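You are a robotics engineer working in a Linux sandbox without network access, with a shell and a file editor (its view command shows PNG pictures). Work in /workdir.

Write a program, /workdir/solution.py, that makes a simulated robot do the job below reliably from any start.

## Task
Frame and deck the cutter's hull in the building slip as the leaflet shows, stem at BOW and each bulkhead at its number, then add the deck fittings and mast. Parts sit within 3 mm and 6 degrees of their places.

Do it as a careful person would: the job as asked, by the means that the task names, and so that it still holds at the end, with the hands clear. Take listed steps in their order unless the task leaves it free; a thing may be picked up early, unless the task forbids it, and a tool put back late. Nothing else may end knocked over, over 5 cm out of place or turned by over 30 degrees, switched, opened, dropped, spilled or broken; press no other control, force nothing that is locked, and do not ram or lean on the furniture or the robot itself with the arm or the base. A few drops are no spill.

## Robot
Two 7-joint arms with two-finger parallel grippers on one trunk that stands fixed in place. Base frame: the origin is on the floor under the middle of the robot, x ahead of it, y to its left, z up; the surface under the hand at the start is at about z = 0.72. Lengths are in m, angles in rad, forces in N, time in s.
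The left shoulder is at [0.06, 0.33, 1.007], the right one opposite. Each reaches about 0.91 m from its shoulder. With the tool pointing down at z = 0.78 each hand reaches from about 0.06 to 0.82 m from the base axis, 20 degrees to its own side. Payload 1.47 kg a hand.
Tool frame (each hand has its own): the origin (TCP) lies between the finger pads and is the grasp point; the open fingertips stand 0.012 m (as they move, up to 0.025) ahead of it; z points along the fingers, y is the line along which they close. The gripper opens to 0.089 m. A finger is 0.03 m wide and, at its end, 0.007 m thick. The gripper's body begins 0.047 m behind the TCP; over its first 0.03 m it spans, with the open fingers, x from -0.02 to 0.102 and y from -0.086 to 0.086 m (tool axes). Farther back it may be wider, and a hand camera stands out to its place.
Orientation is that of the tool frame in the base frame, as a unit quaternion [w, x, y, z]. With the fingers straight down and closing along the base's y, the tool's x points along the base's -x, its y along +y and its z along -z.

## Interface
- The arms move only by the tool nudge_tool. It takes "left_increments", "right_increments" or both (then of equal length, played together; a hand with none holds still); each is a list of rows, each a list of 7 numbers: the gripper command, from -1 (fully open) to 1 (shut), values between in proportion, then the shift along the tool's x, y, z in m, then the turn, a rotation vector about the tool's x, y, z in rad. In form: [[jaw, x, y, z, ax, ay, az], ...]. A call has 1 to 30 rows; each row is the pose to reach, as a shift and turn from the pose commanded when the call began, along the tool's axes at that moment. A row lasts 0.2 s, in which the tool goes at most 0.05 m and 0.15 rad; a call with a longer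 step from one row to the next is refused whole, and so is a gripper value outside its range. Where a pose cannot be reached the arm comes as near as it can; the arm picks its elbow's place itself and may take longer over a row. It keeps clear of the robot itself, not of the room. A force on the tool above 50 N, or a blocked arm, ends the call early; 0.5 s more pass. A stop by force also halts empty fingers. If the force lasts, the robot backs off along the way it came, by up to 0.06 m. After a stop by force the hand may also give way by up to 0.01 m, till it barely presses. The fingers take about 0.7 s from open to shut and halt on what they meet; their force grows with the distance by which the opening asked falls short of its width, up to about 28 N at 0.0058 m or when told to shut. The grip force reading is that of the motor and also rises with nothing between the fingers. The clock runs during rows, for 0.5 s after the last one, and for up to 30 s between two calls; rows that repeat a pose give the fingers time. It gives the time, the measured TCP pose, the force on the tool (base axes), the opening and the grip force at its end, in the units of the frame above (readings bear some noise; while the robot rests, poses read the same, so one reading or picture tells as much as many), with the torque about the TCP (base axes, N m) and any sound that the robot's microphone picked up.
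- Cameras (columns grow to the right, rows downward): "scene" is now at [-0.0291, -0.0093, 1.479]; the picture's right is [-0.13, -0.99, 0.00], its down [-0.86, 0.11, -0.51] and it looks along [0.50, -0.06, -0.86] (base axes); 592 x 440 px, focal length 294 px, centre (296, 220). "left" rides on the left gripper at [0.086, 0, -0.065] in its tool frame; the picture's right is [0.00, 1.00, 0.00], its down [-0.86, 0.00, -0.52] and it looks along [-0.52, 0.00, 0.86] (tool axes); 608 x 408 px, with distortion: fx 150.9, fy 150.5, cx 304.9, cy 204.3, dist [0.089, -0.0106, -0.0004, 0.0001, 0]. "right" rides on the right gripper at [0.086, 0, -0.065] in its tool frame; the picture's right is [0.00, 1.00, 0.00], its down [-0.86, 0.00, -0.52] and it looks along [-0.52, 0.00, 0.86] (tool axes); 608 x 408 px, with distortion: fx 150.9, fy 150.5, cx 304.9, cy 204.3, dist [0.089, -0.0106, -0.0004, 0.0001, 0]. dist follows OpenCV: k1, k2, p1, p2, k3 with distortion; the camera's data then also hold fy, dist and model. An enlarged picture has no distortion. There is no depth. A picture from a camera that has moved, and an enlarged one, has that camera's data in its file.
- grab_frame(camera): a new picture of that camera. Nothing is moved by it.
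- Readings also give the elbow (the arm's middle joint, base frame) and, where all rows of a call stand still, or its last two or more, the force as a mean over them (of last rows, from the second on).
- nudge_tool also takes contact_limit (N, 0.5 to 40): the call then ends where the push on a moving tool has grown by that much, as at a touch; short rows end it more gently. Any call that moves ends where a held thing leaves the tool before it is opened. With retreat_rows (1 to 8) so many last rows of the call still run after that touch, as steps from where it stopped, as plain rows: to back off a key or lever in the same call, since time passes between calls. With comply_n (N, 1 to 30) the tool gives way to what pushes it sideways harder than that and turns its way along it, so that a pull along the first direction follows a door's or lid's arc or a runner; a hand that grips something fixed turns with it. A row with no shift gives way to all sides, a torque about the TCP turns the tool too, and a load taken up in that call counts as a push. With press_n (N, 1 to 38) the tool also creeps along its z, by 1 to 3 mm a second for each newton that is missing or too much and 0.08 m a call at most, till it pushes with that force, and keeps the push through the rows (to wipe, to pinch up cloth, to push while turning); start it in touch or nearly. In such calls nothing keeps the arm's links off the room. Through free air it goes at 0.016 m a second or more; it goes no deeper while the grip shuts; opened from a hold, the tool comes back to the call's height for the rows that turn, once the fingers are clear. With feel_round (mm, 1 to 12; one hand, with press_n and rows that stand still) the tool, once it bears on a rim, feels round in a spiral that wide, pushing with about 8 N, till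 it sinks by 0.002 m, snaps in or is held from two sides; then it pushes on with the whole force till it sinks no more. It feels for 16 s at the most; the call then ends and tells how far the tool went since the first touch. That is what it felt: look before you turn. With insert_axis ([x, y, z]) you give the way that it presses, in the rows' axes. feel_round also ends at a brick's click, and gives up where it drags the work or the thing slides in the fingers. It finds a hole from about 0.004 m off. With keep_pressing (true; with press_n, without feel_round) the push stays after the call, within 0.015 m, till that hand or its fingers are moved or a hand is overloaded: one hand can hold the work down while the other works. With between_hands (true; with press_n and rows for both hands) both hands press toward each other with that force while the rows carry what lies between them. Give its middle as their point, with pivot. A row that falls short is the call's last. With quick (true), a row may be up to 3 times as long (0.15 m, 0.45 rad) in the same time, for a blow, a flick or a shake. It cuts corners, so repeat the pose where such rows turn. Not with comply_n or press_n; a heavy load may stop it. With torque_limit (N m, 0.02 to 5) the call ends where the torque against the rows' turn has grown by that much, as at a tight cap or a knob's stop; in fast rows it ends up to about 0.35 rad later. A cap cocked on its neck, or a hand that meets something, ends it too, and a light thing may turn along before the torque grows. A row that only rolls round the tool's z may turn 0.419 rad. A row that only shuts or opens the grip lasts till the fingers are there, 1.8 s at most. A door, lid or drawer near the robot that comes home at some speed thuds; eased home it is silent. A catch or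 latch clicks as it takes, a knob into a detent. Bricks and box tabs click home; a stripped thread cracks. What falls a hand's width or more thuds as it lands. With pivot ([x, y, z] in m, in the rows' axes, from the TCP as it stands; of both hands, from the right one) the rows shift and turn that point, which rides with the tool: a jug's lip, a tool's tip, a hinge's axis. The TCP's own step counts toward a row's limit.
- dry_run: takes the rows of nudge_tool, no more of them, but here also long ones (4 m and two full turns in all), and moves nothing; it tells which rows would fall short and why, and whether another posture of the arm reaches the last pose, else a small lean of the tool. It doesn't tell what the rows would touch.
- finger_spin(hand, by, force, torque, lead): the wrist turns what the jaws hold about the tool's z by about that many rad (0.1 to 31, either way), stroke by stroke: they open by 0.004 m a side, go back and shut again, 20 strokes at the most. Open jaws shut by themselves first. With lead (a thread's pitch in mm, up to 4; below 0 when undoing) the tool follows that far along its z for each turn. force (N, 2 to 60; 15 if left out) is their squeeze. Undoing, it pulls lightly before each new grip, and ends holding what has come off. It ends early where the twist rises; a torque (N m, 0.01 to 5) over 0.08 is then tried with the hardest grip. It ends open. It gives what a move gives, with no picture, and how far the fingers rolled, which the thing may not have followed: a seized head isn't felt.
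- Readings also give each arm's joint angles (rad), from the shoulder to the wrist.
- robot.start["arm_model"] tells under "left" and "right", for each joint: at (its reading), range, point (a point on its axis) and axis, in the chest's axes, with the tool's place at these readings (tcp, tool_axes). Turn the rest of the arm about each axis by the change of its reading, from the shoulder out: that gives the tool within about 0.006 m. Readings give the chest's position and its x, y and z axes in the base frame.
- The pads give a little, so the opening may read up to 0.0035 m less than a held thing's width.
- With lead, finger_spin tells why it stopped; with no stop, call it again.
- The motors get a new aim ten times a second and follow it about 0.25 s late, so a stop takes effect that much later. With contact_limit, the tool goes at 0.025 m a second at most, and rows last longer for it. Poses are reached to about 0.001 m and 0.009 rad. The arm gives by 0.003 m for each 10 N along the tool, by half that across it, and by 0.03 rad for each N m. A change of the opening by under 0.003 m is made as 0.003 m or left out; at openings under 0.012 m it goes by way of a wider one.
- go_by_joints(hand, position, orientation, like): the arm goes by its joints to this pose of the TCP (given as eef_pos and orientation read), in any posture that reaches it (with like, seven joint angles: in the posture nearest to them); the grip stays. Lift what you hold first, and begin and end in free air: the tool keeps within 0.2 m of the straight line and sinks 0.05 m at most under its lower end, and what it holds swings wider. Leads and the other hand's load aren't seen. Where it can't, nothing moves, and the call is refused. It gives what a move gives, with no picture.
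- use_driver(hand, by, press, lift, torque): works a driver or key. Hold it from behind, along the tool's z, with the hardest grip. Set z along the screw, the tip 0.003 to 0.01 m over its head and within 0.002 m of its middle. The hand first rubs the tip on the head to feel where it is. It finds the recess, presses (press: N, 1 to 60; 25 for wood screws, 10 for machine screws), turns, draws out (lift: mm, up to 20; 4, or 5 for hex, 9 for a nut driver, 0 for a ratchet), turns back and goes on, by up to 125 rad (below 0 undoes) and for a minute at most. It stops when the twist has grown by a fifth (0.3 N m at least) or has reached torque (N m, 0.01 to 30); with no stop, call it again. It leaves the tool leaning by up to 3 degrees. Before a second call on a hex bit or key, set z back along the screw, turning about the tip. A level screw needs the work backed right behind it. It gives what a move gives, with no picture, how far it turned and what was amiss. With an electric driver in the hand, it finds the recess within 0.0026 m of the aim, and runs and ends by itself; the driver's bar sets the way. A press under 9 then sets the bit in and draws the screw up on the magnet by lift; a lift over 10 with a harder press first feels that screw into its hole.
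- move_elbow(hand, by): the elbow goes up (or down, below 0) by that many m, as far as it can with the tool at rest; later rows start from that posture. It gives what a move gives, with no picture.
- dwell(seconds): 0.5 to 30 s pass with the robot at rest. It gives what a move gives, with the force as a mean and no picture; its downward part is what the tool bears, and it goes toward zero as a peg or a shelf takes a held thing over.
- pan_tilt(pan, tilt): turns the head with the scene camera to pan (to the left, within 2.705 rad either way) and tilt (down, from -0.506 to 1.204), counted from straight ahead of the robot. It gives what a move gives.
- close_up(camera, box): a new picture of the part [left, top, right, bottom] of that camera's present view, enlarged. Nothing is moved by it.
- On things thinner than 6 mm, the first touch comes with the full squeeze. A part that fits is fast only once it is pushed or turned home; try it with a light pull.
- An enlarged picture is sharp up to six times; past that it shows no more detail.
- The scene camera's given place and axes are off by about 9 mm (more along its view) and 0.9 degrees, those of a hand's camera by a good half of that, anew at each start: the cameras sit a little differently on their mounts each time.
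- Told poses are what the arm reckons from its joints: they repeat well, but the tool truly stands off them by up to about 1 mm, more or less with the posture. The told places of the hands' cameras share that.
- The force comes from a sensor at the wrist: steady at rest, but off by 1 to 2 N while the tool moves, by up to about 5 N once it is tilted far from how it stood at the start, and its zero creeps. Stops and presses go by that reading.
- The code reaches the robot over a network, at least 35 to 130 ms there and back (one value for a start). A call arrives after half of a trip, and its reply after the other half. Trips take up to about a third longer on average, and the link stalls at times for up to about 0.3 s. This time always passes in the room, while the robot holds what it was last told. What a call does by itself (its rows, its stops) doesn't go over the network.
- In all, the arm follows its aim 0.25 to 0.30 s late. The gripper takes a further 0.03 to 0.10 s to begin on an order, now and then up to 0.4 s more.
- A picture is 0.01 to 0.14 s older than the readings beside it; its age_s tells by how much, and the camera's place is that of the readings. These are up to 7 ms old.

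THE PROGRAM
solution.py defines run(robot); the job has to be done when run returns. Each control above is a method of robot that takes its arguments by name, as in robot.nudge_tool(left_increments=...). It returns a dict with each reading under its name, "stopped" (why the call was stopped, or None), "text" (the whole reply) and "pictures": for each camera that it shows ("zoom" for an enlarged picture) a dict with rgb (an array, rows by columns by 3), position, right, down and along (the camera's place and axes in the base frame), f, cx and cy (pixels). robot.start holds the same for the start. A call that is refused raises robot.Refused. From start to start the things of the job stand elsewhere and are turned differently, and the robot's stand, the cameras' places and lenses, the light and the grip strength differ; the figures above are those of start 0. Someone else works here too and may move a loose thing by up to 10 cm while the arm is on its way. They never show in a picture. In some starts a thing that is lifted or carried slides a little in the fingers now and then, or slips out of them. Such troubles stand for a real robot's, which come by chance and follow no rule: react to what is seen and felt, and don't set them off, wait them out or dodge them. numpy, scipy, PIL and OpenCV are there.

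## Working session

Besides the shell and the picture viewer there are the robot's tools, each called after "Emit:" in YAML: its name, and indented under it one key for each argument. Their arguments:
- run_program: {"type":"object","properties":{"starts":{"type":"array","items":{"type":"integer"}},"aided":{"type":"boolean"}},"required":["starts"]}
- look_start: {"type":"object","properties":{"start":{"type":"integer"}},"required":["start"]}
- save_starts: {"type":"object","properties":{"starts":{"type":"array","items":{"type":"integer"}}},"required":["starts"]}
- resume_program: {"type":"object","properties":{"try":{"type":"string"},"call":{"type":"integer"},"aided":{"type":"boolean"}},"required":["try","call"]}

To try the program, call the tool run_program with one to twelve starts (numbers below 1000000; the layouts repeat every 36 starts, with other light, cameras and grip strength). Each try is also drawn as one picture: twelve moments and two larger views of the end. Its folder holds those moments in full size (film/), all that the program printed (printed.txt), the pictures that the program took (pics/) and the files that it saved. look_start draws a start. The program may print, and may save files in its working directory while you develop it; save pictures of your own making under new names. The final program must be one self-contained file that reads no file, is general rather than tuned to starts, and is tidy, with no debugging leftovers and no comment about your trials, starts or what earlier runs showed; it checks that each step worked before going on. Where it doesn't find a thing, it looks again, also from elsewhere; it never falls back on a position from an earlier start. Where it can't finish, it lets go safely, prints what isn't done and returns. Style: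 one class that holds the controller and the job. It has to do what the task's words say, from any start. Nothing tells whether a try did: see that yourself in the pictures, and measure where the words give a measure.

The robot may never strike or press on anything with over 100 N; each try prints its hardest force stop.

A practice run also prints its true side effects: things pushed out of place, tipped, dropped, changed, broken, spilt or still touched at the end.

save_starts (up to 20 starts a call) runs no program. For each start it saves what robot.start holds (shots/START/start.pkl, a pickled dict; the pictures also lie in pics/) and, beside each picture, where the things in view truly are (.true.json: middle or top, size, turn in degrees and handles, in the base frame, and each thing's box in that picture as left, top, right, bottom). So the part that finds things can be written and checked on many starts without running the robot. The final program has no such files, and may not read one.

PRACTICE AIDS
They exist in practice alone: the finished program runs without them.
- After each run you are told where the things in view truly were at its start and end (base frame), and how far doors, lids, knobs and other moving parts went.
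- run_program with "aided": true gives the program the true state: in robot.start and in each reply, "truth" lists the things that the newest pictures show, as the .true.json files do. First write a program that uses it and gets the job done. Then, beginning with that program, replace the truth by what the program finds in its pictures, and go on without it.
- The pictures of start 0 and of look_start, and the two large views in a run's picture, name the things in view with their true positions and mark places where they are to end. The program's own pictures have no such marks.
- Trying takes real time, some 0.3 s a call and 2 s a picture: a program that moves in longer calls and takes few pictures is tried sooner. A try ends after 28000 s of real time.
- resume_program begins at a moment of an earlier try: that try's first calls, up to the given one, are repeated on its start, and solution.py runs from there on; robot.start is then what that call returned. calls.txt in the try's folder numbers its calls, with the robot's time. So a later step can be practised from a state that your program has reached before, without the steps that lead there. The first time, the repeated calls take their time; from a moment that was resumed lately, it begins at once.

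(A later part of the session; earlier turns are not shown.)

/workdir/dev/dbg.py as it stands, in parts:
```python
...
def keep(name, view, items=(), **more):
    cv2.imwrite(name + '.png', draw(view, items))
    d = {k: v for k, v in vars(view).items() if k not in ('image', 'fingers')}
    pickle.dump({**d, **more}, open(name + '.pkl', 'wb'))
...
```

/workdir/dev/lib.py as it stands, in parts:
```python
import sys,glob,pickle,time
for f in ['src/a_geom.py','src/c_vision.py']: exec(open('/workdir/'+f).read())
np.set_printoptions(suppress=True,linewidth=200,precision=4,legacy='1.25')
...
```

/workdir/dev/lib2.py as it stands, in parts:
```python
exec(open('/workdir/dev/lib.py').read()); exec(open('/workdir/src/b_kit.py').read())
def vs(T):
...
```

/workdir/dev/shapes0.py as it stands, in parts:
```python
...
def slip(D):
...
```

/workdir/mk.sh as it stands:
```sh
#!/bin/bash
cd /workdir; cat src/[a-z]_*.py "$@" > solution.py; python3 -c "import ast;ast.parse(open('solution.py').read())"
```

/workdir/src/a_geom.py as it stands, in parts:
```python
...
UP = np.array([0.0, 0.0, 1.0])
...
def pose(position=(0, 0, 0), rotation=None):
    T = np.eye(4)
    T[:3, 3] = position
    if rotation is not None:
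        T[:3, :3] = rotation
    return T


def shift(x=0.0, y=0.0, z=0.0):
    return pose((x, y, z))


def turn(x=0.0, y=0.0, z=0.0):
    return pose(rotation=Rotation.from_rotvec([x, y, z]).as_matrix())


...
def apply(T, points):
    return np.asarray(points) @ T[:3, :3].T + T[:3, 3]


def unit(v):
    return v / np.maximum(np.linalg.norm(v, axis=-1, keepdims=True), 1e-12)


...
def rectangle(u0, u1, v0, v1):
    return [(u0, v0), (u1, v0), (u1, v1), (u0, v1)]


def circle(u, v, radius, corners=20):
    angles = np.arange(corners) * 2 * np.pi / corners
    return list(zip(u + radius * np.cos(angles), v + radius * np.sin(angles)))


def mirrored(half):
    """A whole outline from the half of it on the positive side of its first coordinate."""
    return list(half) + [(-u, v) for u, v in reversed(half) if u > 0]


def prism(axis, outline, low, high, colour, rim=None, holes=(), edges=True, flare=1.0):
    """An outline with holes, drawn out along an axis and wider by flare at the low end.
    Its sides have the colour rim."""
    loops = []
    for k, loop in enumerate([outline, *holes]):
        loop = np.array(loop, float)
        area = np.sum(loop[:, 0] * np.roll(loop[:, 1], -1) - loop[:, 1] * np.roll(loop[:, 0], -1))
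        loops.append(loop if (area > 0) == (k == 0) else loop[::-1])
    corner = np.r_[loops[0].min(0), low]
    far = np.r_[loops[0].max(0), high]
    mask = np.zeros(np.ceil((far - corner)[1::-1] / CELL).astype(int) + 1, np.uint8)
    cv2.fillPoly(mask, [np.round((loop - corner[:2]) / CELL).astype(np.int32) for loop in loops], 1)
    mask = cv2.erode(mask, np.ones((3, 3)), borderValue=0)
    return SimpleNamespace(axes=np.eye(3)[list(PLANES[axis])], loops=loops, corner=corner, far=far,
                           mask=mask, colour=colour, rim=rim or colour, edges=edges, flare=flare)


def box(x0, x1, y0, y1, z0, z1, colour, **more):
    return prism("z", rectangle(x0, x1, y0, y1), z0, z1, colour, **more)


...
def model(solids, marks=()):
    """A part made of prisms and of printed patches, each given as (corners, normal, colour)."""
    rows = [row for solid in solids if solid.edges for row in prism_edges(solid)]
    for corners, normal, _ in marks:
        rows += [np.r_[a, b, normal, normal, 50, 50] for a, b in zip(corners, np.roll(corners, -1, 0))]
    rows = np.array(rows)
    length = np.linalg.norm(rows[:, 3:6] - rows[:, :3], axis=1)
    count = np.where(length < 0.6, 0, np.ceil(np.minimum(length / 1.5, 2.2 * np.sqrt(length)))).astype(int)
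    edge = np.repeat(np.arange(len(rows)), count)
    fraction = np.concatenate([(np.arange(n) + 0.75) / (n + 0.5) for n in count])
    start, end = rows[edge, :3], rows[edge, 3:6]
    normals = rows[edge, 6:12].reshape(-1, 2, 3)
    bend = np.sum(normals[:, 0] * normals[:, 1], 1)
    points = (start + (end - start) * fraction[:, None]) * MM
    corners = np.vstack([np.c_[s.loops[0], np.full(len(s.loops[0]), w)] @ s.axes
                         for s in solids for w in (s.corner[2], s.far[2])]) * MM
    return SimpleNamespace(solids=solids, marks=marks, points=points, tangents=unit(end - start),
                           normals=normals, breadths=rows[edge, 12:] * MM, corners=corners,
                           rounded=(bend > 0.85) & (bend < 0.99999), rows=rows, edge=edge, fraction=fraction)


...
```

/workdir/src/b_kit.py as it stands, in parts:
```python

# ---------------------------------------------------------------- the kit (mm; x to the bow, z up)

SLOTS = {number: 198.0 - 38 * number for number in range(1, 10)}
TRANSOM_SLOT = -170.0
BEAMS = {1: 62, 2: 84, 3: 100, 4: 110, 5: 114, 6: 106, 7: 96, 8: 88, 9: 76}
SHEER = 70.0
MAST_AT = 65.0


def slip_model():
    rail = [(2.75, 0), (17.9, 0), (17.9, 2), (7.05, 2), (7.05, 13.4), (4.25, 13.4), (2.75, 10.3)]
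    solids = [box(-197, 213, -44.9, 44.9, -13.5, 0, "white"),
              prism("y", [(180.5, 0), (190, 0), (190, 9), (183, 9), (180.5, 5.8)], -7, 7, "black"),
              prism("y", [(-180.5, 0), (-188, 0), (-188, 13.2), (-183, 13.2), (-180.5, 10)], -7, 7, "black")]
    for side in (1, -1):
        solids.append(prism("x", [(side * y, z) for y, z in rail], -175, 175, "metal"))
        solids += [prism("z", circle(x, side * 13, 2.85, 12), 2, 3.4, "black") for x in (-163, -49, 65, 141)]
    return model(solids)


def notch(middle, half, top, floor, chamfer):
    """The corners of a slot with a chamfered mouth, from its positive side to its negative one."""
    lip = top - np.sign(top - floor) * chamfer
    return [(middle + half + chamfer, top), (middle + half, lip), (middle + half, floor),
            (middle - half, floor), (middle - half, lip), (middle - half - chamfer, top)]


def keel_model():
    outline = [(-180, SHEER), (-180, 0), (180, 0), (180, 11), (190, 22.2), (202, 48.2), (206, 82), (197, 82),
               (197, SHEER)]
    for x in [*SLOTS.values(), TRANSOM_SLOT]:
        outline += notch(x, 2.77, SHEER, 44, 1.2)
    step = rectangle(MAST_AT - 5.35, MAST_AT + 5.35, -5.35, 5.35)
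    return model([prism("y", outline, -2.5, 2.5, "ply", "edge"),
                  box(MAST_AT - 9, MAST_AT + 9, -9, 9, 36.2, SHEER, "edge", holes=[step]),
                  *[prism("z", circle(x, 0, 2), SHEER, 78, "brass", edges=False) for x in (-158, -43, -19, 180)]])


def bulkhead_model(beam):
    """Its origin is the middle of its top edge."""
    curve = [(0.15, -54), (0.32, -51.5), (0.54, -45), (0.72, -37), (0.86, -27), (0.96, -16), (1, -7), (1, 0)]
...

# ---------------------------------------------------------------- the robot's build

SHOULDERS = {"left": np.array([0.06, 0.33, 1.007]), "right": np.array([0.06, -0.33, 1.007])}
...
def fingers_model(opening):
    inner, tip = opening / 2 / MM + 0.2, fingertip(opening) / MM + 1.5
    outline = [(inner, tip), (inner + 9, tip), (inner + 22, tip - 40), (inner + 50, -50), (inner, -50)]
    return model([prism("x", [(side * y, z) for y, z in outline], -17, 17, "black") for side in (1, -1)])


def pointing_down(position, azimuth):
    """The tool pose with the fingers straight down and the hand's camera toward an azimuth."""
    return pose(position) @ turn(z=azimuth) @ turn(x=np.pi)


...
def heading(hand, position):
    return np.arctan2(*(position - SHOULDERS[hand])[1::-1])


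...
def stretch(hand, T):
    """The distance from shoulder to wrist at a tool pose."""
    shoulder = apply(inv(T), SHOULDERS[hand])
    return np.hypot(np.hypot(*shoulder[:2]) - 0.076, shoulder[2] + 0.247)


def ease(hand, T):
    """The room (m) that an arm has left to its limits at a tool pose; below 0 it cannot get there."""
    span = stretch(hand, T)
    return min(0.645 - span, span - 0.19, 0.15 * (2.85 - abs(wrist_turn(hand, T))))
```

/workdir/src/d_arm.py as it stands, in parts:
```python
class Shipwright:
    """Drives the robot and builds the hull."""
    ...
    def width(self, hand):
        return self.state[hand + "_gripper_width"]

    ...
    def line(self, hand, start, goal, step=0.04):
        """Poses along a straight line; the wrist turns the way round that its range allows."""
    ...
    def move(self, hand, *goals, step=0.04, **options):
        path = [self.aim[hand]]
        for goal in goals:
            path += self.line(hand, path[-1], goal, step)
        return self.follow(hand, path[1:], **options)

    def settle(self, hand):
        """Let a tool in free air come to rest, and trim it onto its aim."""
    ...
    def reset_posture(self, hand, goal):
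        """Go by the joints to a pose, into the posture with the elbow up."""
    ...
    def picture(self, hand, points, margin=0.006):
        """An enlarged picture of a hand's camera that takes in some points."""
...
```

```bash
cd /workdir; python3 - <<'E'
s=open('src/b_kit.py').read()
a=s.index('# ---------------------------------------------------------------- the robot')
robot=s[a:]
kit='''

# ---------------------------------------------------------------- the kit (mm; x to the bow, z up)

SLOTS = {number: 198.0 - 38 * number for number in range(1, 10)}
SECTIONS = {1: (62, 1.7), 2: (84, 2.03), 3: (100, 2.42), 4: (110, 2.89), 5: (114, 3.27),
            6: (106, 2.59), 7: (96, 2.08), 8: (88, 1.63), 9: (76, 1.38)}  # beam and fullness
TRANSOM_SLOT = -170.0
SHEER = 70.0
DECK = 75.0
MAST_AT = 65.0


def slip_model():
    rail = [(2.75, 0), (17.9, 0), (17.9, 2), (7.05, 2), (7.05, 13.4), (4.25, 13.4), (2.75, 10.3)]
    solids = [box(-197, 213, -44.9, 44.9, -13.5, 0),
              prism("y", [(180.5, 0), (190, 0), (190, 9), (183, 9), (180.5, 5.8)], -7, 7),
              prism("y", [(-180.5, 0), (-188, 0), (-188, 13.2), (-183, 13.2), (-180.5, 10)], -7, 7)]
    for side in (1, -1):
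        solids.append(prism("x", [(side * y, z) for y, z in rail], -175, 175))
        solids += [prism("z", circle(x, side * 13, 2.85, 12), 2, 3.4) for x in (-163, -49, 65, 141)]
    return model(solids)


def notch(middle, half, top, floor, chamfer):
    """The corners of a slot with a chamfered mouth, from its positive side to its negative one."""
    lip = top - np.sign(top - floor) * chamfer
    return [(middle + half + chamfer, top), (middle + half, lip), (middle + half, floor),
            (middle - half, floor), (middle - half, lip), (middle - half - chamfer, top)]


def keel_model():
    outline = [(-180, SHEER), (-180, 0), (180, 0), (180, 11), (190, 22.2), (202, 48.2), (206, 82), (197, 82),
               (197, SHEER)]
    for x in [*SLOTS.values(), TRANSOM_SLOT]:
        outline += notch(x, 2.77, SHEER, 44, 1.2)
    step = rectangle(MAST_AT - 5.35, MAST_AT + 5.35, -5.35, 5.35)
    return model([prism("y", outline, -2.5, 2.5),
                  box(MAST_AT - 9, MAST_AT + 9, -9, 9, 36.2, SHEER, holes=[step]),
                  *[prism("z", circle(x, 0, 2), SHEER, 78, edges=False) for x in (-158, -44, -19, 180)]])


def frame_model(beam, fullness, notched=True):
    """A bulkhead or the transom. Its origin is the middle of its top edge."""
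    depths = np.array([54, 52, 49, 45, 40, 34, 27, 19, 10, 0])
    side = 8 + (beam / 2 - 8) * (1 - (depths / 54) ** fullness) ** 0.85
    half = [(0, -26), (2.85, -26), (2.85, -52.8), (4.05, -54), *zip(side, -depths)]
    return model([prism("x", mirrored(half + (notch(20, 3.3, 0, -10.1, 1) if notched else [])), -2.5, 2.5)])


def deck_model(stations, holes, openings):
    """A deck from its half breadths, round holes and openings. Its origin is on the middle of its top."""
    middle = (stations[0][0] + stations[-1][0]) / 2
    outline = [(x - middle, y) for y, x in mirrored([(y, x) for x, y in stations])]
    loops = [circle(x - middle, 0, radius, 16) for x, radius in holes]
    loops += [rectangle(x - middle - a, x - middle + a, -b, b) for x, a, b in openings]
    return model([prism("z", outline, -5, 0, holes=loops)])


def aft_deck_model():
    return deck_model([(-173, 33), (-144, 38), (-106, 44), (-68, 48.3), (-30.3, 53)], [(-158, 2.25), (-44, 2.25)],
                      [(-120, 14.15, 13.15), (-72, 17.15, 16.15)])


def fore_deck_model():
    return deck_model([(-29.7, 53), (8, 57), (46, 55), (84, 50), (122, 42), (160, 31), (180, 19.2), (194.2, 6)],
                      [(-19, 2.25), (180, 2.25), (MAST_AT, 5.4)], [(14, 22.15, 19.15), (132, 8.15, 20.15)])


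def block(half_length, half_breadth, low, high):
    return box(-half_length, half_length, -half_breadth, half_breadth, low, high)


def windlass_model():
    return model([block(8, 19.9, -4, 0), block(11, 22.9, 0, 2.7),
                  box(-4.9, 4.9, 17, 22.85, 2.7, 21.7), box(-4.9, 4.9, -22.85, -17, 2.7, 21.7),
                  prism("y", circle(0, 13, 6.5, 8), -17, 17, edges=False)])


def grating_model():
    holes = [np.c_[rectangle(x - 1.4, x + 1.4, y - 1.4, y + 1.4), np.full(4, 11.2)]
             for x in range(-18, 19, 6) for y in range(-15, 16, 6)]
    return model([block(22, 19, -4, 0), block(24.8, 21.8, 0, 9.6), block(23, 20, 9.6, 11.2)],
                 [(corners, UP) for corners in holes])


def companion_model():
    return model([block(17, 16, -4, 0), block(19.8, 18.75, 0, 17.2), block(20.85, 19.85, 17.2, 19.2)])


def skylight_model():
    panes = [np.array(rectangle(x - 4.1, x + 4.1, side * 3, side * 13.4)) for x in (-10, 0, 10) for side in (1, -1)]
    return model([block(14, 12.9, -4, 0), prism("x", mirrored([(0, 17.15), (16, 11.05), (16, 0)]), -17, 17)],
                 [(np.c_[pane, 17.2 - 0.381 * np.abs(pane[:, 1])], unit(np.array([0, 0.381 * np.sign(pane[0, 1]), 1])))
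                  for pane in panes])


def mast_model():
    return model([prism("z", circle(0, 0, 4.25), 0, 136, flare=1.2), prism("z", circle(0, 0, 4.1), 136, 157.5)])


'''
robot=robot.replace(', -17, 17, "black")',', -17, 17)').replace('span - 0.19','span - 0.11')
robot+='''

def within_reach(hand, T):
    """A tool pose, shifted toward or away from the shoulder as far as the arm needs."""
    outward = unit((T[:3, 3] - SHOULDERS[hand]) * (1, 1, 0))
    for _ in range(60):
        span = stretch(hand, T)
        if 0.17 < span < 0.625:
            break
        T = pose(0.01 * np.sign(0.4 - span) * outward) @ T
    return T
'''
open('src/b_kit.py','w').write(kit+robot)
s=open('src/a_geom.py').read()
s=s.replace('''def prism(axis, outline, low, high, colour, rim=None, holes=(), edges=True, flare=1.0):
    """An outline with holes, drawn out along an axis and wider by flare at the low end.
    Its sides have the colour rim."""''','''def prism(axis, outline, low, high, holes=(), edges=True, flare=1.0):
    """An outline with holes, drawn out along an axis and wider by flare at the low end."""''')
s=s.replace("colour=colour, rim=rim or colour, ","").replace("z0, z1, colour, **more","z0, z1, **more")
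s=s.replace("(corners, normal, colour)","(corners, normal)").replace("for corners, normal, _ in marks","for corners, normal in marks")
open('src/a_geom.py','w').write(s)
E
cat > dev/e6.py <<'E'
def run(robot):
    w=Shipwright(robot); t0=time.time()
    tr=robot.start['truth']; pickle.dump(tr,open('truth.pkl','wb'))
    k=[t for t in tr if t['name']=='false keel'][0]['centre']; sx,sy=k[0]-.098,k[1]+.005
    S=shift(sx,sy,.745)@turn(z=-np.pi/2); slip=slip_model()
    park={'left':pointing_down([.36,.42,1.03],0),'right':pointing_down([.36,-.44,1.03],0)}
    for h in park:
        w.move(h,shift(z=1.06-w.aim[h][2,3])@w.aim[h]); w.reset_posture(h,park[h])
    def over(h,name,x,y):
        T=within_reach(h,pointing_down([x,y,1.03],0)); ok=w.move(h,T); w.settle(h); c=T[:3,3]*[1,1,0]+[0,0,.73]
        keep(name,w.picture(h,c+[[.19,.25,0],[.19,-.25,0],[-.29,.25,0],[-.29,-.25,0]]),width=w.width(h)); print(name,ok,T[:3,3],w.state[h+'_elbow'])
    for h in('right','left'):
        if h=='right': over(h,'look',.53,-.14)
        hd=heading(h,np.array([sx,sy,0]))
        for i,(az,tilt) in enumerate([(-1.7,0),(-1.7,.45),(0,-.25),(0,.45),(1.7,.45),(1.7,0)]):
            T=within_reach(h,pointing_down([sx,sy,.93],hd+az)@turn(y=tilt)); ok=w.move(h,T); w.settle(h)
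            keep(f'cal_{h}{i}',w.picture(h,apply(S,slip.corners),.02),width=w.width(h)); print(h,i,ok,T[:3,3],w.state[h+'_elbow'])
        over(h,f'over_{h}0',sx,sy+(.1 if h=='left' else -.1)); over(h,f'over_{h}1',sx,sy+(.3 if h=='left' else -.33))
        w.move(h,park[h])
    print('real',time.time()-t0)
E
./mk.sh dev/dbg.py dev/e6.py
```

```text
(no output)
```

Emit:
run_program:
  starts: [0,3,5,15,23,29,8,9]
  aided: true

```text
start 0: the program ran to its end; ended at 87 s after 66 calls; force stops 0; side effects: none; picture: runs/012_start0/film.png
truly, at the start (base frame, m): false keel middle [0.548, -0.105, 0.77], turned -90.0 degrees; bulkhead middle [0.388, 0.245, 0.756], turned 0.0 degrees; bulkhead middle [0.524, 0.245, 0.756], turned 0.0 degrees; bulkhead middle [0.286, 0.245, 0.756], turned 0.0 degrees; bulkhead middle [0.456, 0.245, 0.756], turned 0.0 degrees; bulkhead middle [0.558, 0.245, 0.756], turned 0.0 degrees; bulkhead middle [0.354, 0.245, 0.756], turned 0.0 degrees; bulkhead middle [0.49, 0.245, 0.756], turned 0.0 degrees; bulkhead middle [0.32, 0.245, 0.756], turned 0.0 degrees; bulkhead middle [0.422, 0.245, 0.756], turned 0.0 degrees; transom middle [0.515, 0.143, 0.756], turned -90.0 degrees; deck stringer middle [0.358, -0.032, 0.742], turned -90.0 degrees; deck stringer middle [0.32, -0.032, 0.742], turned -90.0 degrees; aft deck middle [0.307, -0.303, 0.743], turned -90.0 degrees; fore deck middle [0.462, -0.462, 0.743], turned 0.0 degrees; skylight middle [0.227, 0.038, 0.736], turned 18.0 degrees
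truly, at the end (base frame, m): false keel middle [0.548, -0.105, 0.77], turned -90.0 degrees; bulkhead middle [0.388, 0.245, 0.756], turned 0.0 degrees; bulkhead middle [0.524, 0.245, 0.756], turned 0.0 degrees; bulkhead middle [0.286, 0.245, 0.756], turned 0.0 degrees; bulkhead middle [0.456, 0.245, 0.756], turned 0.0 degrees; bulkhead middle [0.558, 0.245, 0.756], turned 0.0 degrees; bulkhead middle [0.354, 0.245, 0.756], turned 0.0 degrees; bulkhead middle [0.49, 0.245, 0.756], turned 0.0 degrees; bulkhead middle [0.32, 0.245, 0.756], turned 0.0 degrees; bulkhead middle [0.422, 0.245, 0.756], turned 0.0 degrees; transom middle [0.515, 0.143, 0.756], turned -90.0 degrees; deck stringer middle [0.358, -0.032, 0.742], turned -90.0 degrees; deck stringer middle [0.32, -0.032, 0.742], turned -90.0 degrees; aft deck middle [0.307, -0.303, 0.743], turned -90.0 degrees; fore deck middle [0.462, -0.462, 0.743], turned 0.0 degrees; skylight middle [0.227, 0.038, 0.736], turned 18.0 degrees
look True [ 0.53 -0.14  1.03] [0.139, -0.3098, 1.293]
right 0 True [ 0.45 -0.1   0.93] [0.1011, -0.304, 1.301]
right 1 True [ 0.45 -0.1   0.93] [0.1269, -0.289, 1.2941]
right 2 True [ 0.45 -0.1   0.93] [0.159, -0.2949, 1.2862]
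right 3 True [ 0.45 -0.1   0.93] [0.0259, -0.312, 1.3021]
right 4 True [ 0.45 -0.1   0.93] [0.1332, -0.3051, 1.2951]
right 5 True [ 0.45 -0.1   0.93] [0.101, -0.3062, 1.301]
over_right0 True [ 0.45 -0.2   1.03] [0.0419, -0.3291, 1.3039]
over_right1 True [ 0.45 -0.43  1.03] [0.0329, -0.342, 1.3032]
left 0 True [ 0.45 -0.1   0.93] [0.1939, 0.232, 1.254]
left 1 True [ 0.45 -0.1   0.93] [0.236, 0.2512, 1.2331]
left 2 True [ 0.45 -0.1   0.93] [0.2161, 0.1779, 1.2101]
left 3 True [ 0.45 -0.1   0.93] [0.1309, 0.2631, 1.2881]
left 4 True [ 0.45 -0.1   0.93] [0.154, 0.169, 1.239]
left 5 True [ 0.45 -0.1   0.93] [0.17, 0.21, 1.2561]
over_left0 True [0.45 0.   1.03] [0.1249, 0.277, 1.2927]
over_left1 True [0.45 0.2  1.03] [0.0479, 0.3429, 1.304]
real 45.647826194763184

start 3: the program ran to its end; ended at 92 s after 72 calls; force stops 0; side effects: none; picture: runs/012_start3/film.png
truly, at the start (base frame, m): false keel middle [0.648, -0.055, 0.77], turned -90.0 degrees; bulkhead middle [0.488, 0.295, 0.756], turned 0.0 degrees; bulkhead middle [0.624, 0.295, 0.756], turned 0.0 degrees; bulkhead middle [0.386, 0.295, 0.756], turned 0.0 degrees; bulkhead middle [0.556, 0.295, 0.756], turned 0.0 degrees; bulkhead middle [0.658, 0.295, 0.756], turned 0.0 degrees; bulkhead middle [0.454, 0.295, 0.756], turned 0.0 degrees; bulkhead middle [0.59, 0.295, 0.756], turned 0.0 degrees; bulkhead middle [0.42, 0.295, 0.756], turned 0.0 degrees; bulkhead middle [0.522, 0.295, 0.756], turned 0.0 degrees; transom middle [0.615, 0.193, 0.756], turned -90.0 degrees; deck stringer middle [0.458, 0.018, 0.742], turned -90.0 degrees; deck stringer middle [0.42, 0.018, 0.742], turned -90.0 degrees; aft deck middle [0.407, -0.253, 0.743], turned -90.0 degrees; fore deck middle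 [0.562, -0.412, 0.743], turned 0.0 degrees; skylight middle [0.381, -0.122, 0.74], turned -14.0 degrees
truly, at the end (base frame, m): false keel middle [0.648, -0.055, 0.77], turned -90.0 degrees; bulkhead middle [0.488, 0.295, 0.756], turned 0.0 degrees; bulkhead middle [0.624, 0.295, 0.756], turned 0.0 degrees; bulkhead middle [0.386, 0.295, 0.756], turned 0.0 degrees; bulkhead middle [0.556, 0.295, 0.756], turned 0.0 degrees; bulkhead middle [0.658, 0.295, 0.756], turned 0.0 degrees; bulkhead middle [0.454, 0.295, 0.756], turned 0.0 degrees; bulkhead middle [0.59, 0.295, 0.756], turned 0.0 degrees; bulkhead middle [0.42, 0.295, 0.756], turned 0.0 degrees; bulkhead middle [0.522, 0.295, 0.756], turned 0.0 degrees; transom middle [0.615, 0.193, 0.756], turned -90.0 degrees; deck stringer middle [0.458, 0.018, 0.742], turned -90.0 degrees; deck stringer middle [0.42, 0.018, 0.742], turned -90.0 degrees; aft deck middle [0.407, -0.253, 0.743], turned -90.0 degrees; fore deck middle [0.562, -0.412, 0.743], turned 0.0 degrees; skylight middle [0.381, -0.122, 0.74], turned -14.0 degrees
look True [ 0.53 -0.14  1.03] [0.139, -0.3099, 1.2931]
right 0 True [ 0.55 -0.05  0.93] [0.2039, -0.2831, 1.2632]
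right 1 True [ 0.55 -0.05  0.93] [0.2111, -0.2411, 1.2469]
right 2 True [ 0.55 -0.05  0.93] [0.2671, -0.2759, 1.214]
right 3 True [ 0.55 -0.05  0.93] [0.1449, -0.31, 1.291]
right 4 True [ 0.55 -0.05  0.93] [0.2648, -0.3701, 1.22]
right 5 True [ 0.55 -0.05  0.93] [0.232, -0.3241, 1.2501]
over_right0 True [ 0.55 -0.15  1.03] [0.156, -0.317, 1.288]
over_right1 True [ 0.55 -0.38  1.03] [0.125, -0.3412, 1.297]
left 0 True [ 0.55 -0.05  0.93] [0.238, 0.2351, 1.226]
left 1 True [ 0.55 -0.05  0.93] [0.276, 0.2641, 1.201]
left 2 True [ 0.5421 -0.0439  0.93  ] [0.2589, 0.1829, 1.1729]
left 3 True [ 0.55 -0.05  0.93] [0.1662, 0.2558, 1.2749]
left 4 True [ 0.55 -0.05  0.93] [0.1889, 0.1509, 1.206]
left 5 True [ 0.55 -0.05  0.93] [0.2058, 0.1971, 1.2302]
over_left0 True [0.55 0.05 1.03] [0.1782, 0.2581, 1.2709]
over_left1 True [0.55 0.25 1.03] [0.128, 0.316, 1.296]
real 46.37830710411072

start 5: the program ran to its end; ended at 84 s after 59 calls; force stops 0; side effects: none; picture: runs/012_start5/film.png
truly, at the start (base frame, m): false keel middle [0.548, -0.255, 0.77], turned -90.0 degrees; bulkhead middle [0.388, 0.095, 0.756], turned 0.0 degrees; bulkhead middle [0.524, 0.095, 0.756], turned 0.0 degrees; bulkhead middle [0.286, 0.095, 0.756], turned 0.0 degrees; bulkhead middle [0.456, 0.095, 0.756], turned 0.0 degrees; bulkhead middle [0.558, 0.095, 0.756], turned 0.0 degrees; bulkhead middle [0.354, 0.095, 0.756], turned 0.0 degrees; bulkhead middle [0.49, 0.095, 0.756], turned 0.0 degrees; bulkhead middle [0.32, 0.095, 0.756], turned 0.0 degrees; bulkhead middle [0.422, 0.095, 0.756], turned 0.0 degrees; transom middle [0.515, -0.007, 0.756], turned -90.0 degrees; deck stringer middle [0.358, -0.182, 0.742], turned -90.0 degrees; deck stringer middle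 [0.32, -0.182, 0.742], turned -90.0 degrees; aft deck middle [0.307, -0.453, 0.743], turned -90.0 degrees; fore deck middle [0.462, -0.612, 0.743], turned 0.0 degrees; skylight middle [0.229, -0.12, 0.736], turned -102.0 degrees
truly, at the end (base frame, m): false keel middle [0.548, -0.255, 0.77], turned -90.0 degrees; bulkhead middle [0.388, 0.095, 0.756], turned 0.0 degrees; bulkhead middle [0.524, 0.095, 0.756], turned 0.0 degrees; bulkhead middle [0.286, 0.095, 0.756], turned 0.0 degrees; bulkhead middle [0.456, 0.095, 0.756], turned 0.0 degrees; bulkhead middle [0.558, 0.095, 0.756], turned 0.0 degrees; bulkhead middle [0.354, 0.095, 0.756], turned 0.0 degrees; bulkhead middle [0.49, 0.095, 0.756], turned 0.0 degrees; bulkhead middle [0.32, 0.095, 0.756], turned 0.0 degrees; bulkhead middle [0.422, 0.095, 0.756], turned 0.0 degrees; transom middle [0.515, -0.007, 0.756], turned -90.0 degrees; deck stringer middle [0.358, -0.182, 0.742], turned -90.0 degrees; deck stringer middle [0.32, -0.182, 0.742], turned -90.0 degrees; aft deck middle [0.307, -0.453, 0.743], turned -90.0 degrees; fore deck middle [0.462, -0.612, 0.743], turned 0.0 degrees; skylight middle [0.229, -0.12, 0.736], turned -102.0 degrees
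look True [ 0.53 -0.14  1.03] [0.1389, -0.311, 1.293]
right 0 True [ 0.45 -0.25  0.93] [0.0519, -0.3091, 1.3037]
right 1 True [ 0.45 -0.25  0.93] [0.0791, -0.304, 1.303]
right 2 True [ 0.45 -0.25  0.93] [0.1121, -0.319, 1.3]
right 3 True [ 0.45 -0.25  0.93] [-0.0249, -0.3288, 1.2918]
right 4 True [ 0.45 -0.25  0.93] [0.088, -0.3482, 1.3031]
right 5 True [ 0.45 -0.25  0.93] [0.0601, -0.354, 1.304]
over_right0 True [ 0.45 -0.35  1.03] [0.023, -0.357, 1.3011]
over_right1 True [ 0.45 -0.58  1.03] [0.085, -0.3588, 1.3019]
left 0 True [ 0.4333 -0.2251  0.93  ] [0.227, 0.148, 1.1731]
left 1 True [ 0.4277 -0.2168  0.93  ] [0.269, 0.1739, 1.1501]
left 2 True [ 0.3998 -0.1753  0.93  ] [0.209, 0.1359, 1.176]
left 3 True [ 0.45 -0.25  0.93] [0.1851, 0.182, 1.233]
left 4 True [ 0.4277 -0.2168  0.93  ] [0.148, 0.0912, 1.1609]
left 5 True [ 0.4333 -0.2251  0.93  ] [0.188, 0.1231, 1.1779]
over_left0 True [ 0.45 -0.15  1.03] [0.1811, 0.179, 1.2329]
over_left1 True [0.45 0.05 1.03] [0.1042, 0.2981, 1.2998]
real 44.2153000831604

start 15: the program ran to its end; ended at 86 s after 61 calls; force stops 0; side effects: none; picture: runs/012_start15/film.png
truly, at the start (base frame, m): false keel middle [0.748, -0.155, 0.77], turned -90.0 degrees; bulkhead middle [0.588, 0.195, 0.756], turned 0.0 degrees; bulkhead middle [0.724, 0.195, 0.756], turned 0.0 degrees; bulkhead middle [0.486, 0.195, 0.756], turned 0.0 degrees; bulkhead middle [0.656, 0.195, 0.756], turned 0.0 degrees; bulkhead middle [0.758, 0.195, 0.756], turned 0.0 degrees; bulkhead middle [0.554, 0.195, 0.756], turned 0.0 degrees; bulkhead middle [0.69, 0.195, 0.756], turned 0.0 degrees; bulkhead middle [0.52, 0.195, 0.756], turned 0.0 degrees; bulkhead middle [0.622, 0.195, 0.756], turned 0.0 degrees; transom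 middle [0.715, 0.093, 0.756], turned -90.0 degrees; deck stringer middle [0.558, -0.082, 0.742], turned -90.0 degrees; deck stringer middle [0.52, -0.082, 0.742], turned -90.0 degrees; aft deck middle [0.507, -0.353, 0.743], turned -90.0 degrees; fore deck middle [0.662, -0.512, 0.743], turned 0.0 degrees; skylight middle [0.467, 0.091, 0.74], turned -105.0 degrees
truly, at the end (base frame, m): false keel middle [0.748, -0.155, 0.77], turned -90.0 degrees; bulkhead middle [0.588, 0.195, 0.756], turned 0.0 degrees; bulkhead middle [0.724, 0.195, 0.756], turned 0.0 degrees; bulkhead middle [0.486, 0.195, 0.756], turned 0.0 degrees; bulkhead middle [0.656, 0.195, 0.756], turned 0.0 degrees; bulkhead middle [0.758, 0.195, 0.756], turned 0.0 degrees; bulkhead middle [0.554, 0.195, 0.756], turned 0.0 degrees; bulkhead middle [0.69, 0.195, 0.756], turned 0.0 degrees; bulkhead middle [0.52, 0.195, 0.756], turned 0.0 degrees; bulkhead middle [0.622, 0.195, 0.756], turned 0.0 degrees; transom middle [0.715, 0.093, 0.756], turned -90.0 degrees; deck stringer middle [0.558, -0.082, 0.742], turned -90.0 degrees; deck stringer middle [0.52, -0.082, 0.742], turned -90.0 degrees; aft deck middle [0.507, -0.353, 0.743], turned -90.0 degrees; fore deck middle [0.662, -0.512, 0.743], turned 0.0 degrees; skylight middle [0.467, 0.091, 0.74], turned -105.0 degrees
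look True [ 0.53 -0.14  1.03] [0.1389, -0.3099, 1.2931]
right 0 True [ 0.65 -0.15  0.93] [0.2521, -0.292, 1.231]
right 1 True [ 0.65 -0.15  0.93] [0.26, -0.2449, 1.2108]
right 2 True [ 0.6404 -0.1529  0.93  ] [0.305, -0.292, 1.172]
right 3 True [ 0.65 -0.15  0.93] [0.195, -0.333, 1.272]
right 4 True [ 0.65 -0.15  0.93] [0.296, -0.403, 1.1729]
right 5 True [ 0.65 -0.15  0.93] [0.277, -0.356, 1.2091]
over_right0 True [ 0.65 -0.25  1.03] [0.236, -0.3469, 1.247]
over_right1 True [ 0.65 -0.48  1.03] [0.231, -0.4099, 1.237]
left 0 True [ 0.5802 -0.0932  0.93  ] [0.2681, 0.198, 1.174]
left 1 True [ 0.5647 -0.0806  0.93  ] [0.2958, 0.2428, 1.1661]
left 2 True [ 0.5336 -0.0553  0.93  ] [0.2559, 0.1801, 1.1729]
left 3 True [ 0.65 -0.15  0.93] [0.254, 0.1882, 1.1828]
left 4 True [ 0.5647 -0.0806  0.93  ] [0.198, 0.1239, 1.1713]
left 5 True [ 0.5802 -0.0932  0.93  ] [0.237, 0.1599, 1.1751]
over_left0 True [ 0.5911 -0.0121  1.03  ] [0.232, 0.21, 1.2181]
over_left1 True [0.65 0.15 1.03] [0.239, 0.263, 1.2349]
real 43.55353093147278

start 23: the program ran to its end; ended at 85 s after 64 calls; force stops 0; side effects: none; picture: runs/012_start23/film.png
truly, at the start (base frame, m): false keel middle [0.698, -0.105, 0.77], turned -90.0 degrees; bulkhead middle [0.538, 0.245, 0.756], turned 0.0 degrees; bulkhead middle [0.674, 0.245, 0.756], turned 0.0 degrees; bulkhead middle [0.436, 0.245, 0.756], turned 0.0 degrees; bulkhead middle [0.606, 0.245, 0.756], turned 0.0 degrees; bulkhead middle [0.708, 0.245, 0.756], turned 0.0 degrees; bulkhead middle [0.504, 0.245, 0.756], turned 0.0 degrees; bulkhead middle [0.64, 0.245, 0.756], turned 0.0 degrees; bulkhead middle [0.47, 0.245, 0.756], turned 0.0 degrees; bulkhead middle [0.572, 0.245, 0.756], turned 0.0 degrees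; transom middle [0.665, 0.143, 0.756], turned -90.0 degrees; deck stringer middle [0.508, -0.032, 0.742], turned -90.0 degrees; deck stringer middle [0.47, -0.032, 0.742], turned -90.0 degrees; aft deck middle [0.457, -0.303, 0.743], turned -90.0 degrees; fore deck middle [0.612, -0.462, 0.743], turned 0.0 degrees; skylight middle [0.415, -0.089, 0.74], turned -70.0 degrees
truly, at the end (base frame, m): false keel middle [0.698, -0.105, 0.77], turned -90.0 degrees; bulkhead middle [0.538, 0.245, 0.756], turned 0.0 degrees; bulkhead middle [0.674, 0.245, 0.756], turned 0.0 degrees; bulkhead middle [0.436, 0.245, 0.756], turned 0.0 degrees; bulkhead middle [0.606, 0.245, 0.756], turned 0.0 degrees; bulkhead middle [0.708, 0.245, 0.756], turned 0.0 degrees; bulkhead middle [0.504, 0.245, 0.756], turned 0.0 degrees; bulkhead middle [0.64, 0.245, 0.756], turned 0.0 degrees; bulkhead middle [0.47, 0.245, 0.756], turned 0.0 degrees; bulkhead middle [0.572, 0.245, 0.756], turned 0.0 degrees; transom middle [0.665, 0.143, 0.756], turned -90.0 degrees; deck stringer middle [0.508, -0.032, 0.742], turned -90.0 degrees; deck stringer middle [0.47, -0.032, 0.742], turned -90.0 degrees; aft deck middle [0.457, -0.303, 0.743], turned -90.0 degrees; fore deck middle [0.612, -0.462, 0.743], turned 0.0 degrees; skylight middle [0.415, -0.089, 0.74], turned -70.0 degrees
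look True [ 0.53 -0.14  1.03] [0.1382, -0.3109, 1.2939]
right 0 True [ 0.6  -0.1   0.93] [0.225, -0.287, 1.251]
right 1 True [ 0.6  -0.1   0.93] [0.234, -0.243, 1.2329]
right 2 True [ 0.6  -0.1   0.93] [0.2857, -0.2821, 1.1939]
right 3 True [ 0.6  -0.1   0.93] [0.1681, -0.3209, 1.284]
right 4 True [ 0.6  -0.1   0.93] [0.28, -0.393, 1.197]
right 5 True [ 0.6  -0.1   0.93] [0.2551, -0.3441, 1.2321]
over_right0 True [ 0.6  -0.2   1.03] [0.1941, -0.3341, 1.2728]
over_right1 True [ 0.6  -0.43  1.03] [0.1781, -0.3751, 1.2771]
left 0 True [ 0.5844 -0.0875  0.93  ] [0.27, 0.201, 1.1751]
left 1 True [ 0.5687 -0.0751  0.93  ] [0.2969, 0.246, 1.1659]
left 2 True [ 0.5374 -0.0502  0.93  ] [0.259, 0.182, 1.172]
left 3 True [ 0.6  -0.1   0.93] [0.213, 0.2241, 1.2398]
left 4 True [ 0.5687 -0.0751  0.93  ] [0.204, 0.1268, 1.171]
left 5 True [ 0.5844 -0.0875  0.93  ] [0.2401, 0.165, 1.1779]
over_left0 True [0.6  0.   1.03] [0.2371, 0.217, 1.2179]
over_left1 True [0.6  0.2  1.03] [0.182, 0.292, 1.276]
real 44.50421857833862

start 29: the program ran to its end; ended at 82 s after 63 calls; force stops 0; side effects: none; picture: runs/012_start29/film.png
truly, at the start (base frame, m): false keel middle [0.598, -0.255, 0.77], turned -90.0 degrees; bulkhead middle [0.438, 0.095, 0.756], turned 0.0 degrees; bulkhead middle [0.574, 0.095, 0.756], turned 0.0 degrees; bulkhead middle [0.336, 0.095, 0.756], turned 0.0 degrees; bulkhead middle [0.506, 0.095, 0.756], turned 0.0 degrees; bulkhead middle [0.608, 0.095, 0.756], turned 0.0 degrees; bulkhead middle [0.404, 0.095, 0.756], turned 0.0 degrees; bulkhead middle [0.54, 0.095, 0.756], turned 0.0 degrees; bulkhead middle [0.37, 0.095, 0.756], turned 0.0 degrees; bulkhead middle [0.472, 0.095, 0.756], turned 0.0 degrees; transom middle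 [0.565, -0.007, 0.756], turned -90.0 degrees; deck stringer middle [0.408, -0.182, 0.742], turned -90.0 degrees; deck stringer middle [0.37, -0.182, 0.742], turned -90.0 degrees; aft deck middle [0.357, -0.453, 0.743], turned -90.0 degrees; fore deck middle [0.512, -0.612, 0.743], turned 0.0 degrees; skylight middle [0.333, -0.066, 0.74], turned 21.0 degrees
truly, at the end (base frame, m): false keel middle [0.598, -0.255, 0.77], turned -90.0 degrees; bulkhead middle [0.438, 0.095, 0.756], turned 0.0 degrees; bulkhead middle [0.574, 0.095, 0.756], turned 0.0 degrees; bulkhead middle [0.336, 0.095, 0.756], turned 0.0 degrees; bulkhead middle [0.506, 0.095, 0.756], turned 0.0 degrees; bulkhead middle [0.608, 0.095, 0.756], turned 0.0 degrees; bulkhead middle [0.404, 0.095, 0.756], turned 0.0 degrees; bulkhead middle [0.54, 0.095, 0.756], turned 0.0 degrees; bulkhead middle [0.37, 0.095, 0.756], turned 0.0 degrees; bulkhead middle [0.472, 0.095, 0.756], turned 0.0 degrees; transom middle [0.565, -0.007, 0.756], turned -90.0 degrees; deck stringer middle [0.408, -0.182, 0.742], turned -90.0 degrees; deck stringer middle [0.37, -0.182, 0.742], turned -90.0 degrees; aft deck middle [0.357, -0.453, 0.743], turned -90.0 degrees; fore deck middle [0.512, -0.612, 0.743], turned 0.0 degrees; skylight middle [0.333, -0.066, 0.74], turned 21.0 degrees
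look True [ 0.53 -0.14  1.03] [0.138, -0.3109, 1.2939]
right 0 True [ 0.5  -0.25  0.93] [0.1011, -0.3188, 1.3019]
right 1 True [ 0.5  -0.25  0.93] [0.13, -0.3109, 1.296]
right 2 True [ 0.5  -0.25  0.93] [0.1589, -0.3228, 1.288]
right 3 True [ 0.5  -0.25  0.93] [0.0299, -0.3129, 1.303]
right 4 True [ 0.5  -0.25  0.93] [0.1317, -0.327, 1.2959]
right 5 True [ 0.5  -0.25  0.93] [0.103, -0.323, 1.3009]
over_right0 True [ 0.5  -0.35  1.03] [0.0739, -0.3361, 1.3042]
over_right1 True [ 0.5  -0.58  1.03] [0.1352, -0.3611, 1.2942]
left 0 True [ 0.4637 -0.2022  0.93  ] [0.2369, 0.16, 1.175]
left 1 True [ 0.4577 -0.1942  0.93  ] [0.2771, 0.187, 1.152]
left 2 True [ 0.4275 -0.1544  0.93  ] [0.2198, 0.144, 1.1749]
left 3 True [ 0.5  -0.25  0.93] [0.207, 0.1729, 1.2129]
left 4 True [ 0.4577 -0.1942  0.93  ] [0.1589, 0.096, 1.163]
left 5 True [ 0.4637 -0.2022  0.93  ] [0.196, 0.13, 1.1799]
over_left0 True [ 0.4865 -0.1353  1.03  ] [0.2, 0.1739, 1.2191]
over_left1 True [0.5  0.05 1.03] [0.1381, 0.276, 1.289]
real 41.36646580696106

start 8: the program ran to its end; ended at 89 s after 67 calls; force stops 0; side effects: none; picture: runs/012_start8/film.png
truly, at the start (base frame, m): false keel middle [0.598, -0.155, 0.77], turned -90.0 degrees; bulkhead middle [0.438, 0.195, 0.756], turned 0.0 degrees; bulkhead middle [0.574, 0.195, 0.756], turned 0.0 degrees; bulkhead middle [0.336, 0.195, 0.756], turned 0.0 degrees; bulkhead middle [0.506, 0.195, 0.756], turned 0.0 degrees; bulkhead middle [0.608, 0.195, 0.756], turned 0.0 degrees; bulkhead middle [0.404, 0.195, 0.756], turned 0.0 degrees; bulkhead middle [0.54, 0.195, 0.756], turned 0.0 degrees; bulkhead middle [0.37, 0.195, 0.756], turned 0.0 degrees; bulkhead middle [0.472, 0.195, 0.756], turned 0.0 degrees; transom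 middle [0.565, 0.093, 0.756], turned -90.0 degrees; deck stringer middle [0.408, -0.082, 0.742], turned -90.0 degrees; deck stringer middle [0.37, -0.082, 0.742], turned -90.0 degrees; aft deck middle [0.357, -0.353, 0.743], turned -90.0 degrees; fore deck middle [0.512, -0.512, 0.743], turned 0.0 degrees; skylight middle [0.278, 0.132, 0.736], turned -22.0 degrees
truly, at the end (base frame, m): false keel middle [0.598, -0.155, 0.77], turned -90.0 degrees; bulkhead middle [0.438, 0.195, 0.756], turned 0.0 degrees; bulkhead middle [0.574, 0.195, 0.756], turned 0.0 degrees; bulkhead middle [0.336, 0.195, 0.756], turned 0.0 degrees; bulkhead middle [0.506, 0.195, 0.756], turned 0.0 degrees; bulkhead middle [0.608, 0.195, 0.756], turned 0.0 degrees; bulkhead middle [0.404, 0.195, 0.756], turned 0.0 degrees; bulkhead middle [0.54, 0.195, 0.756], turned 0.0 degrees; bulkhead middle [0.37, 0.195, 0.756], turned 0.0 degrees; bulkhead middle [0.472, 0.195, 0.756], turned 0.0 degrees; transom middle [0.565, 0.093, 0.756], turned -90.0 degrees; deck stringer middle [0.408, -0.082, 0.742], turned -90.0 degrees; deck stringer middle [0.37, -0.082, 0.742], turned -90.0 degrees; aft deck middle [0.357, -0.353, 0.743], turned -90.0 degrees; fore deck middle [0.512, -0.512, 0.743], turned 0.0 degrees; skylight middle [0.278, 0.132, 0.736], turned -22.0 degrees
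look True [ 0.53 -0.14  1.03] [0.1389, -0.311, 1.2931]
right 0 True [ 0.5  -0.15  0.93] [0.126, -0.31, 1.297]
right 1 True [ 0.5  -0.15  0.93] [0.1511, -0.2918, 1.2881]
right 2 True [ 0.5  -0.15  0.93] [0.1849, -0.31, 1.276]
right 3 True [ 0.5  -0.15  0.93] [0.053, -0.3079, 1.3041]
right 4 True [ 0.5  -0.15  0.93] [0.1549, -0.3142, 1.289]
right 5 True [ 0.5  -0.15  0.93] [0.1248, -0.3058, 1.297]
over_right0 True [ 0.5  -0.25  1.03] [0.0823, -0.324, 1.304]
over_right1 True [ 0.5  -0.48  1.03] [0.0949, -0.345, 1.302]
left 0 True [ 0.5  -0.15  0.93] [0.2409, 0.188, 1.196]
left 1 True [ 0.5  -0.15  0.93] [0.2838, 0.21, 1.163]
left 2 True [ 0.4662 -0.1131  0.93  ] [0.23, 0.1619, 1.1851]
left 3 True [ 0.5  -0.15  0.93] [0.175, 0.2262, 1.261]
left 4 True [ 0.5  -0.15  0.93] [0.1789, 0.1088, 1.1679]
left 5 True [ 0.5  -0.15  0.93] [0.202, 0.1549, 1.2011]
over_left0 True [ 0.5  -0.05  1.03] [0.1741, 0.228, 1.2619]
over_left1 True [0.5  0.15 1.03] [0.1049, 0.312, 1.3011]
real 45.31408381462097

start 9: the program ran to its end; ended at 98 s after 73 calls; force stops 0; side effects: none; picture: runs/012_start9/film.png
truly, at the start (base frame, m): false keel middle [0.548, -0.055, 0.77], turned -90.0 degrees; bulkhead middle [0.388, 0.295, 0.756], turned 0.0 degrees; bulkhead middle [0.524, 0.295, 0.756], turned 0.0 degrees; bulkhead middle [0.286, 0.295, 0.756], turned 0.0 degrees; bulkhead middle [0.456, 0.295, 0.756], turned 0.0 degrees; bulkhead middle [0.558, 0.295, 0.756], turned 0.0 degrees; bulkhead middle [0.354, 0.295, 0.756], turned 0.0 degrees; bulkhead middle [0.49, 0.295, 0.756], turned 0.0 degrees; bulkhead middle [0.32, 0.295, 0.756], turned 0.0 degrees; bulkhead middle [0.422, 0.295, 0.756], turned 0.0 degrees; transom middle [0.515, 0.193, 0.756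], turned -90.0 degrees; deck stringer middle [0.358, 0.018, 0.742], turned -90.0 degrees; deck stringer middle [0.32, 0.018, 0.742], turned -90.0 degrees; aft deck middle [0.307, -0.253, 0.743], turned -90.0 degrees; fore deck middle [0.462, -0.412, 0.743], turned 0.0 degrees; skylight middle [0.266, 0.024, 0.74], turned 98.0 degrees
truly, at the end (base frame, m): false keel middle [0.548, -0.055, 0.77], turned -90.0 degrees; bulkhead middle [0.388, 0.295, 0.756], turned 0.0 degrees; bulkhead middle [0.524, 0.295, 0.756], turned 0.0 degrees; bulkhead middle [0.286, 0.295, 0.756], turned 0.0 degrees; bulkhead middle [0.456, 0.295, 0.756], turned 0.0 degrees; bulkhead middle [0.558, 0.295, 0.756], turned 0.0 degrees; bulkhead middle [0.354, 0.295, 0.756], turned 0.0 degrees; bulkhead middle [0.49, 0.295, 0.756], turned 0.0 degrees; bulkhead middle [0.32, 0.295, 0.756], turned 0.0 degrees; bulkhead middle [0.422, 0.295, 0.756], turned 0.0 degrees; transom middle [0.515, 0.193, 0.756], turned -90.0 degrees; deck stringer middle [0.358, 0.018, 0.742], turned -90.0 degrees; deck stringer middle [0.32, 0.018, 0.742], turned -90.0 degrees; aft deck middle [0.307, -0.253, 0.743], turned -90.0 degrees; fore deck middle [0.462, -0.412, 0.743], turned 0.0 degrees; skylight middle [0.266, 0.024, 0.74], turned 98.0 degrees
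look True [ 0.53 -0.14  1.03] [0.1381, -0.3099, 1.2939]
right 0 True [ 0.45 -0.05  0.93] [0.1268, -0.2961, 1.295]
right 1 True [ 0.45 -0.05  0.93] [0.149, -0.273, 1.2851]
right 2 True [ 0.45 -0.05  0.93] [0.1871, -0.287, 1.2731]
right 3 True [ 0.45 -0.05  0.93] [0.049, -0.3029, 1.303]
right 4 True [ 0.45 -0.05  0.93] [0.1549, -0.297, 1.287]
right 5 True [ 0.45 -0.05  0.93] [0.123, -0.2919, 1.2948]
over_right0 True [ 0.45 -0.15  1.03] [0.0589, -0.3179, 1.3039]
over_right1 True [ 0.45 -0.38  1.03] [0.0272, -0.335, 1.3031]
left 0 True [ 0.45 -0.05  0.93] [0.1709, 0.255, 1.2729]
left 1 True [ 0.45 -0.05  0.93] [0.2069, 0.27, 1.2589]
left 2 True [ 0.45 -0.05  0.93] [0.2019, 0.212, 1.2409]
left 3 True [ 0.45 -0.05  0.93] [0.1091, 0.2859, 1.2971]
left 4 True [ 0.45 -0.05  0.93] [0.1578, 0.2081, 1.26]
left 5 True [ 0.45 -0.05  0.93] [0.162, 0.245, 1.2739]
over_left0 True [0.45 0.05 1.03] [0.103, 0.299, 1.3001]
over_left1 True [0.45 0.25 1.03] [0.0341, 0.342, 1.303]
real 49.223846673965454
```

```bash
cd /workdir; ls runs; grep -h -E 'False|real' runs/01[2-9]*/printed.txt
```

```text
002_start1
004_start0
005_start0
006_start0
007_start0
008_start0
009_start0
010_start0
011_start0
012_start0
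012_start15
012_start23
012_start29
012_start3
012_start5
012_start8
012_start9
real 45.647826194763184
real 43.55353093147278
real 44.50421857833862
real 41.36646580696106
real 46.37830710411072
real 44.2153000831604
real 45.31408381462097
real 49.223846673965454
```

```bash
cd /workdir
python3 - <<'E'
import cv2,numpy as np
L=[cv2.imread(f'/workdir/runs/012_start{s}/{n}.png') for s,n in[(15,'look'),(5,'look'),(3,'over_left1'),(3,'over_right1'),(29,'over_left0'),(15,'cal_left2')]]
print([l.shape for l in L]); L=[cv2.resize(l,(608,408)) for l in L]
cv2.imwrite('/workdir/pics/a.png',np.vstack([np.hstack(L[i:i+2]) for i in(0,2,4)]))
E
```

```text
[(410, 608, 3), (410, 608, 3), (410, 608, 3), (410, 608, 3), (410, 608, 3), (410, 608, 3)]
```

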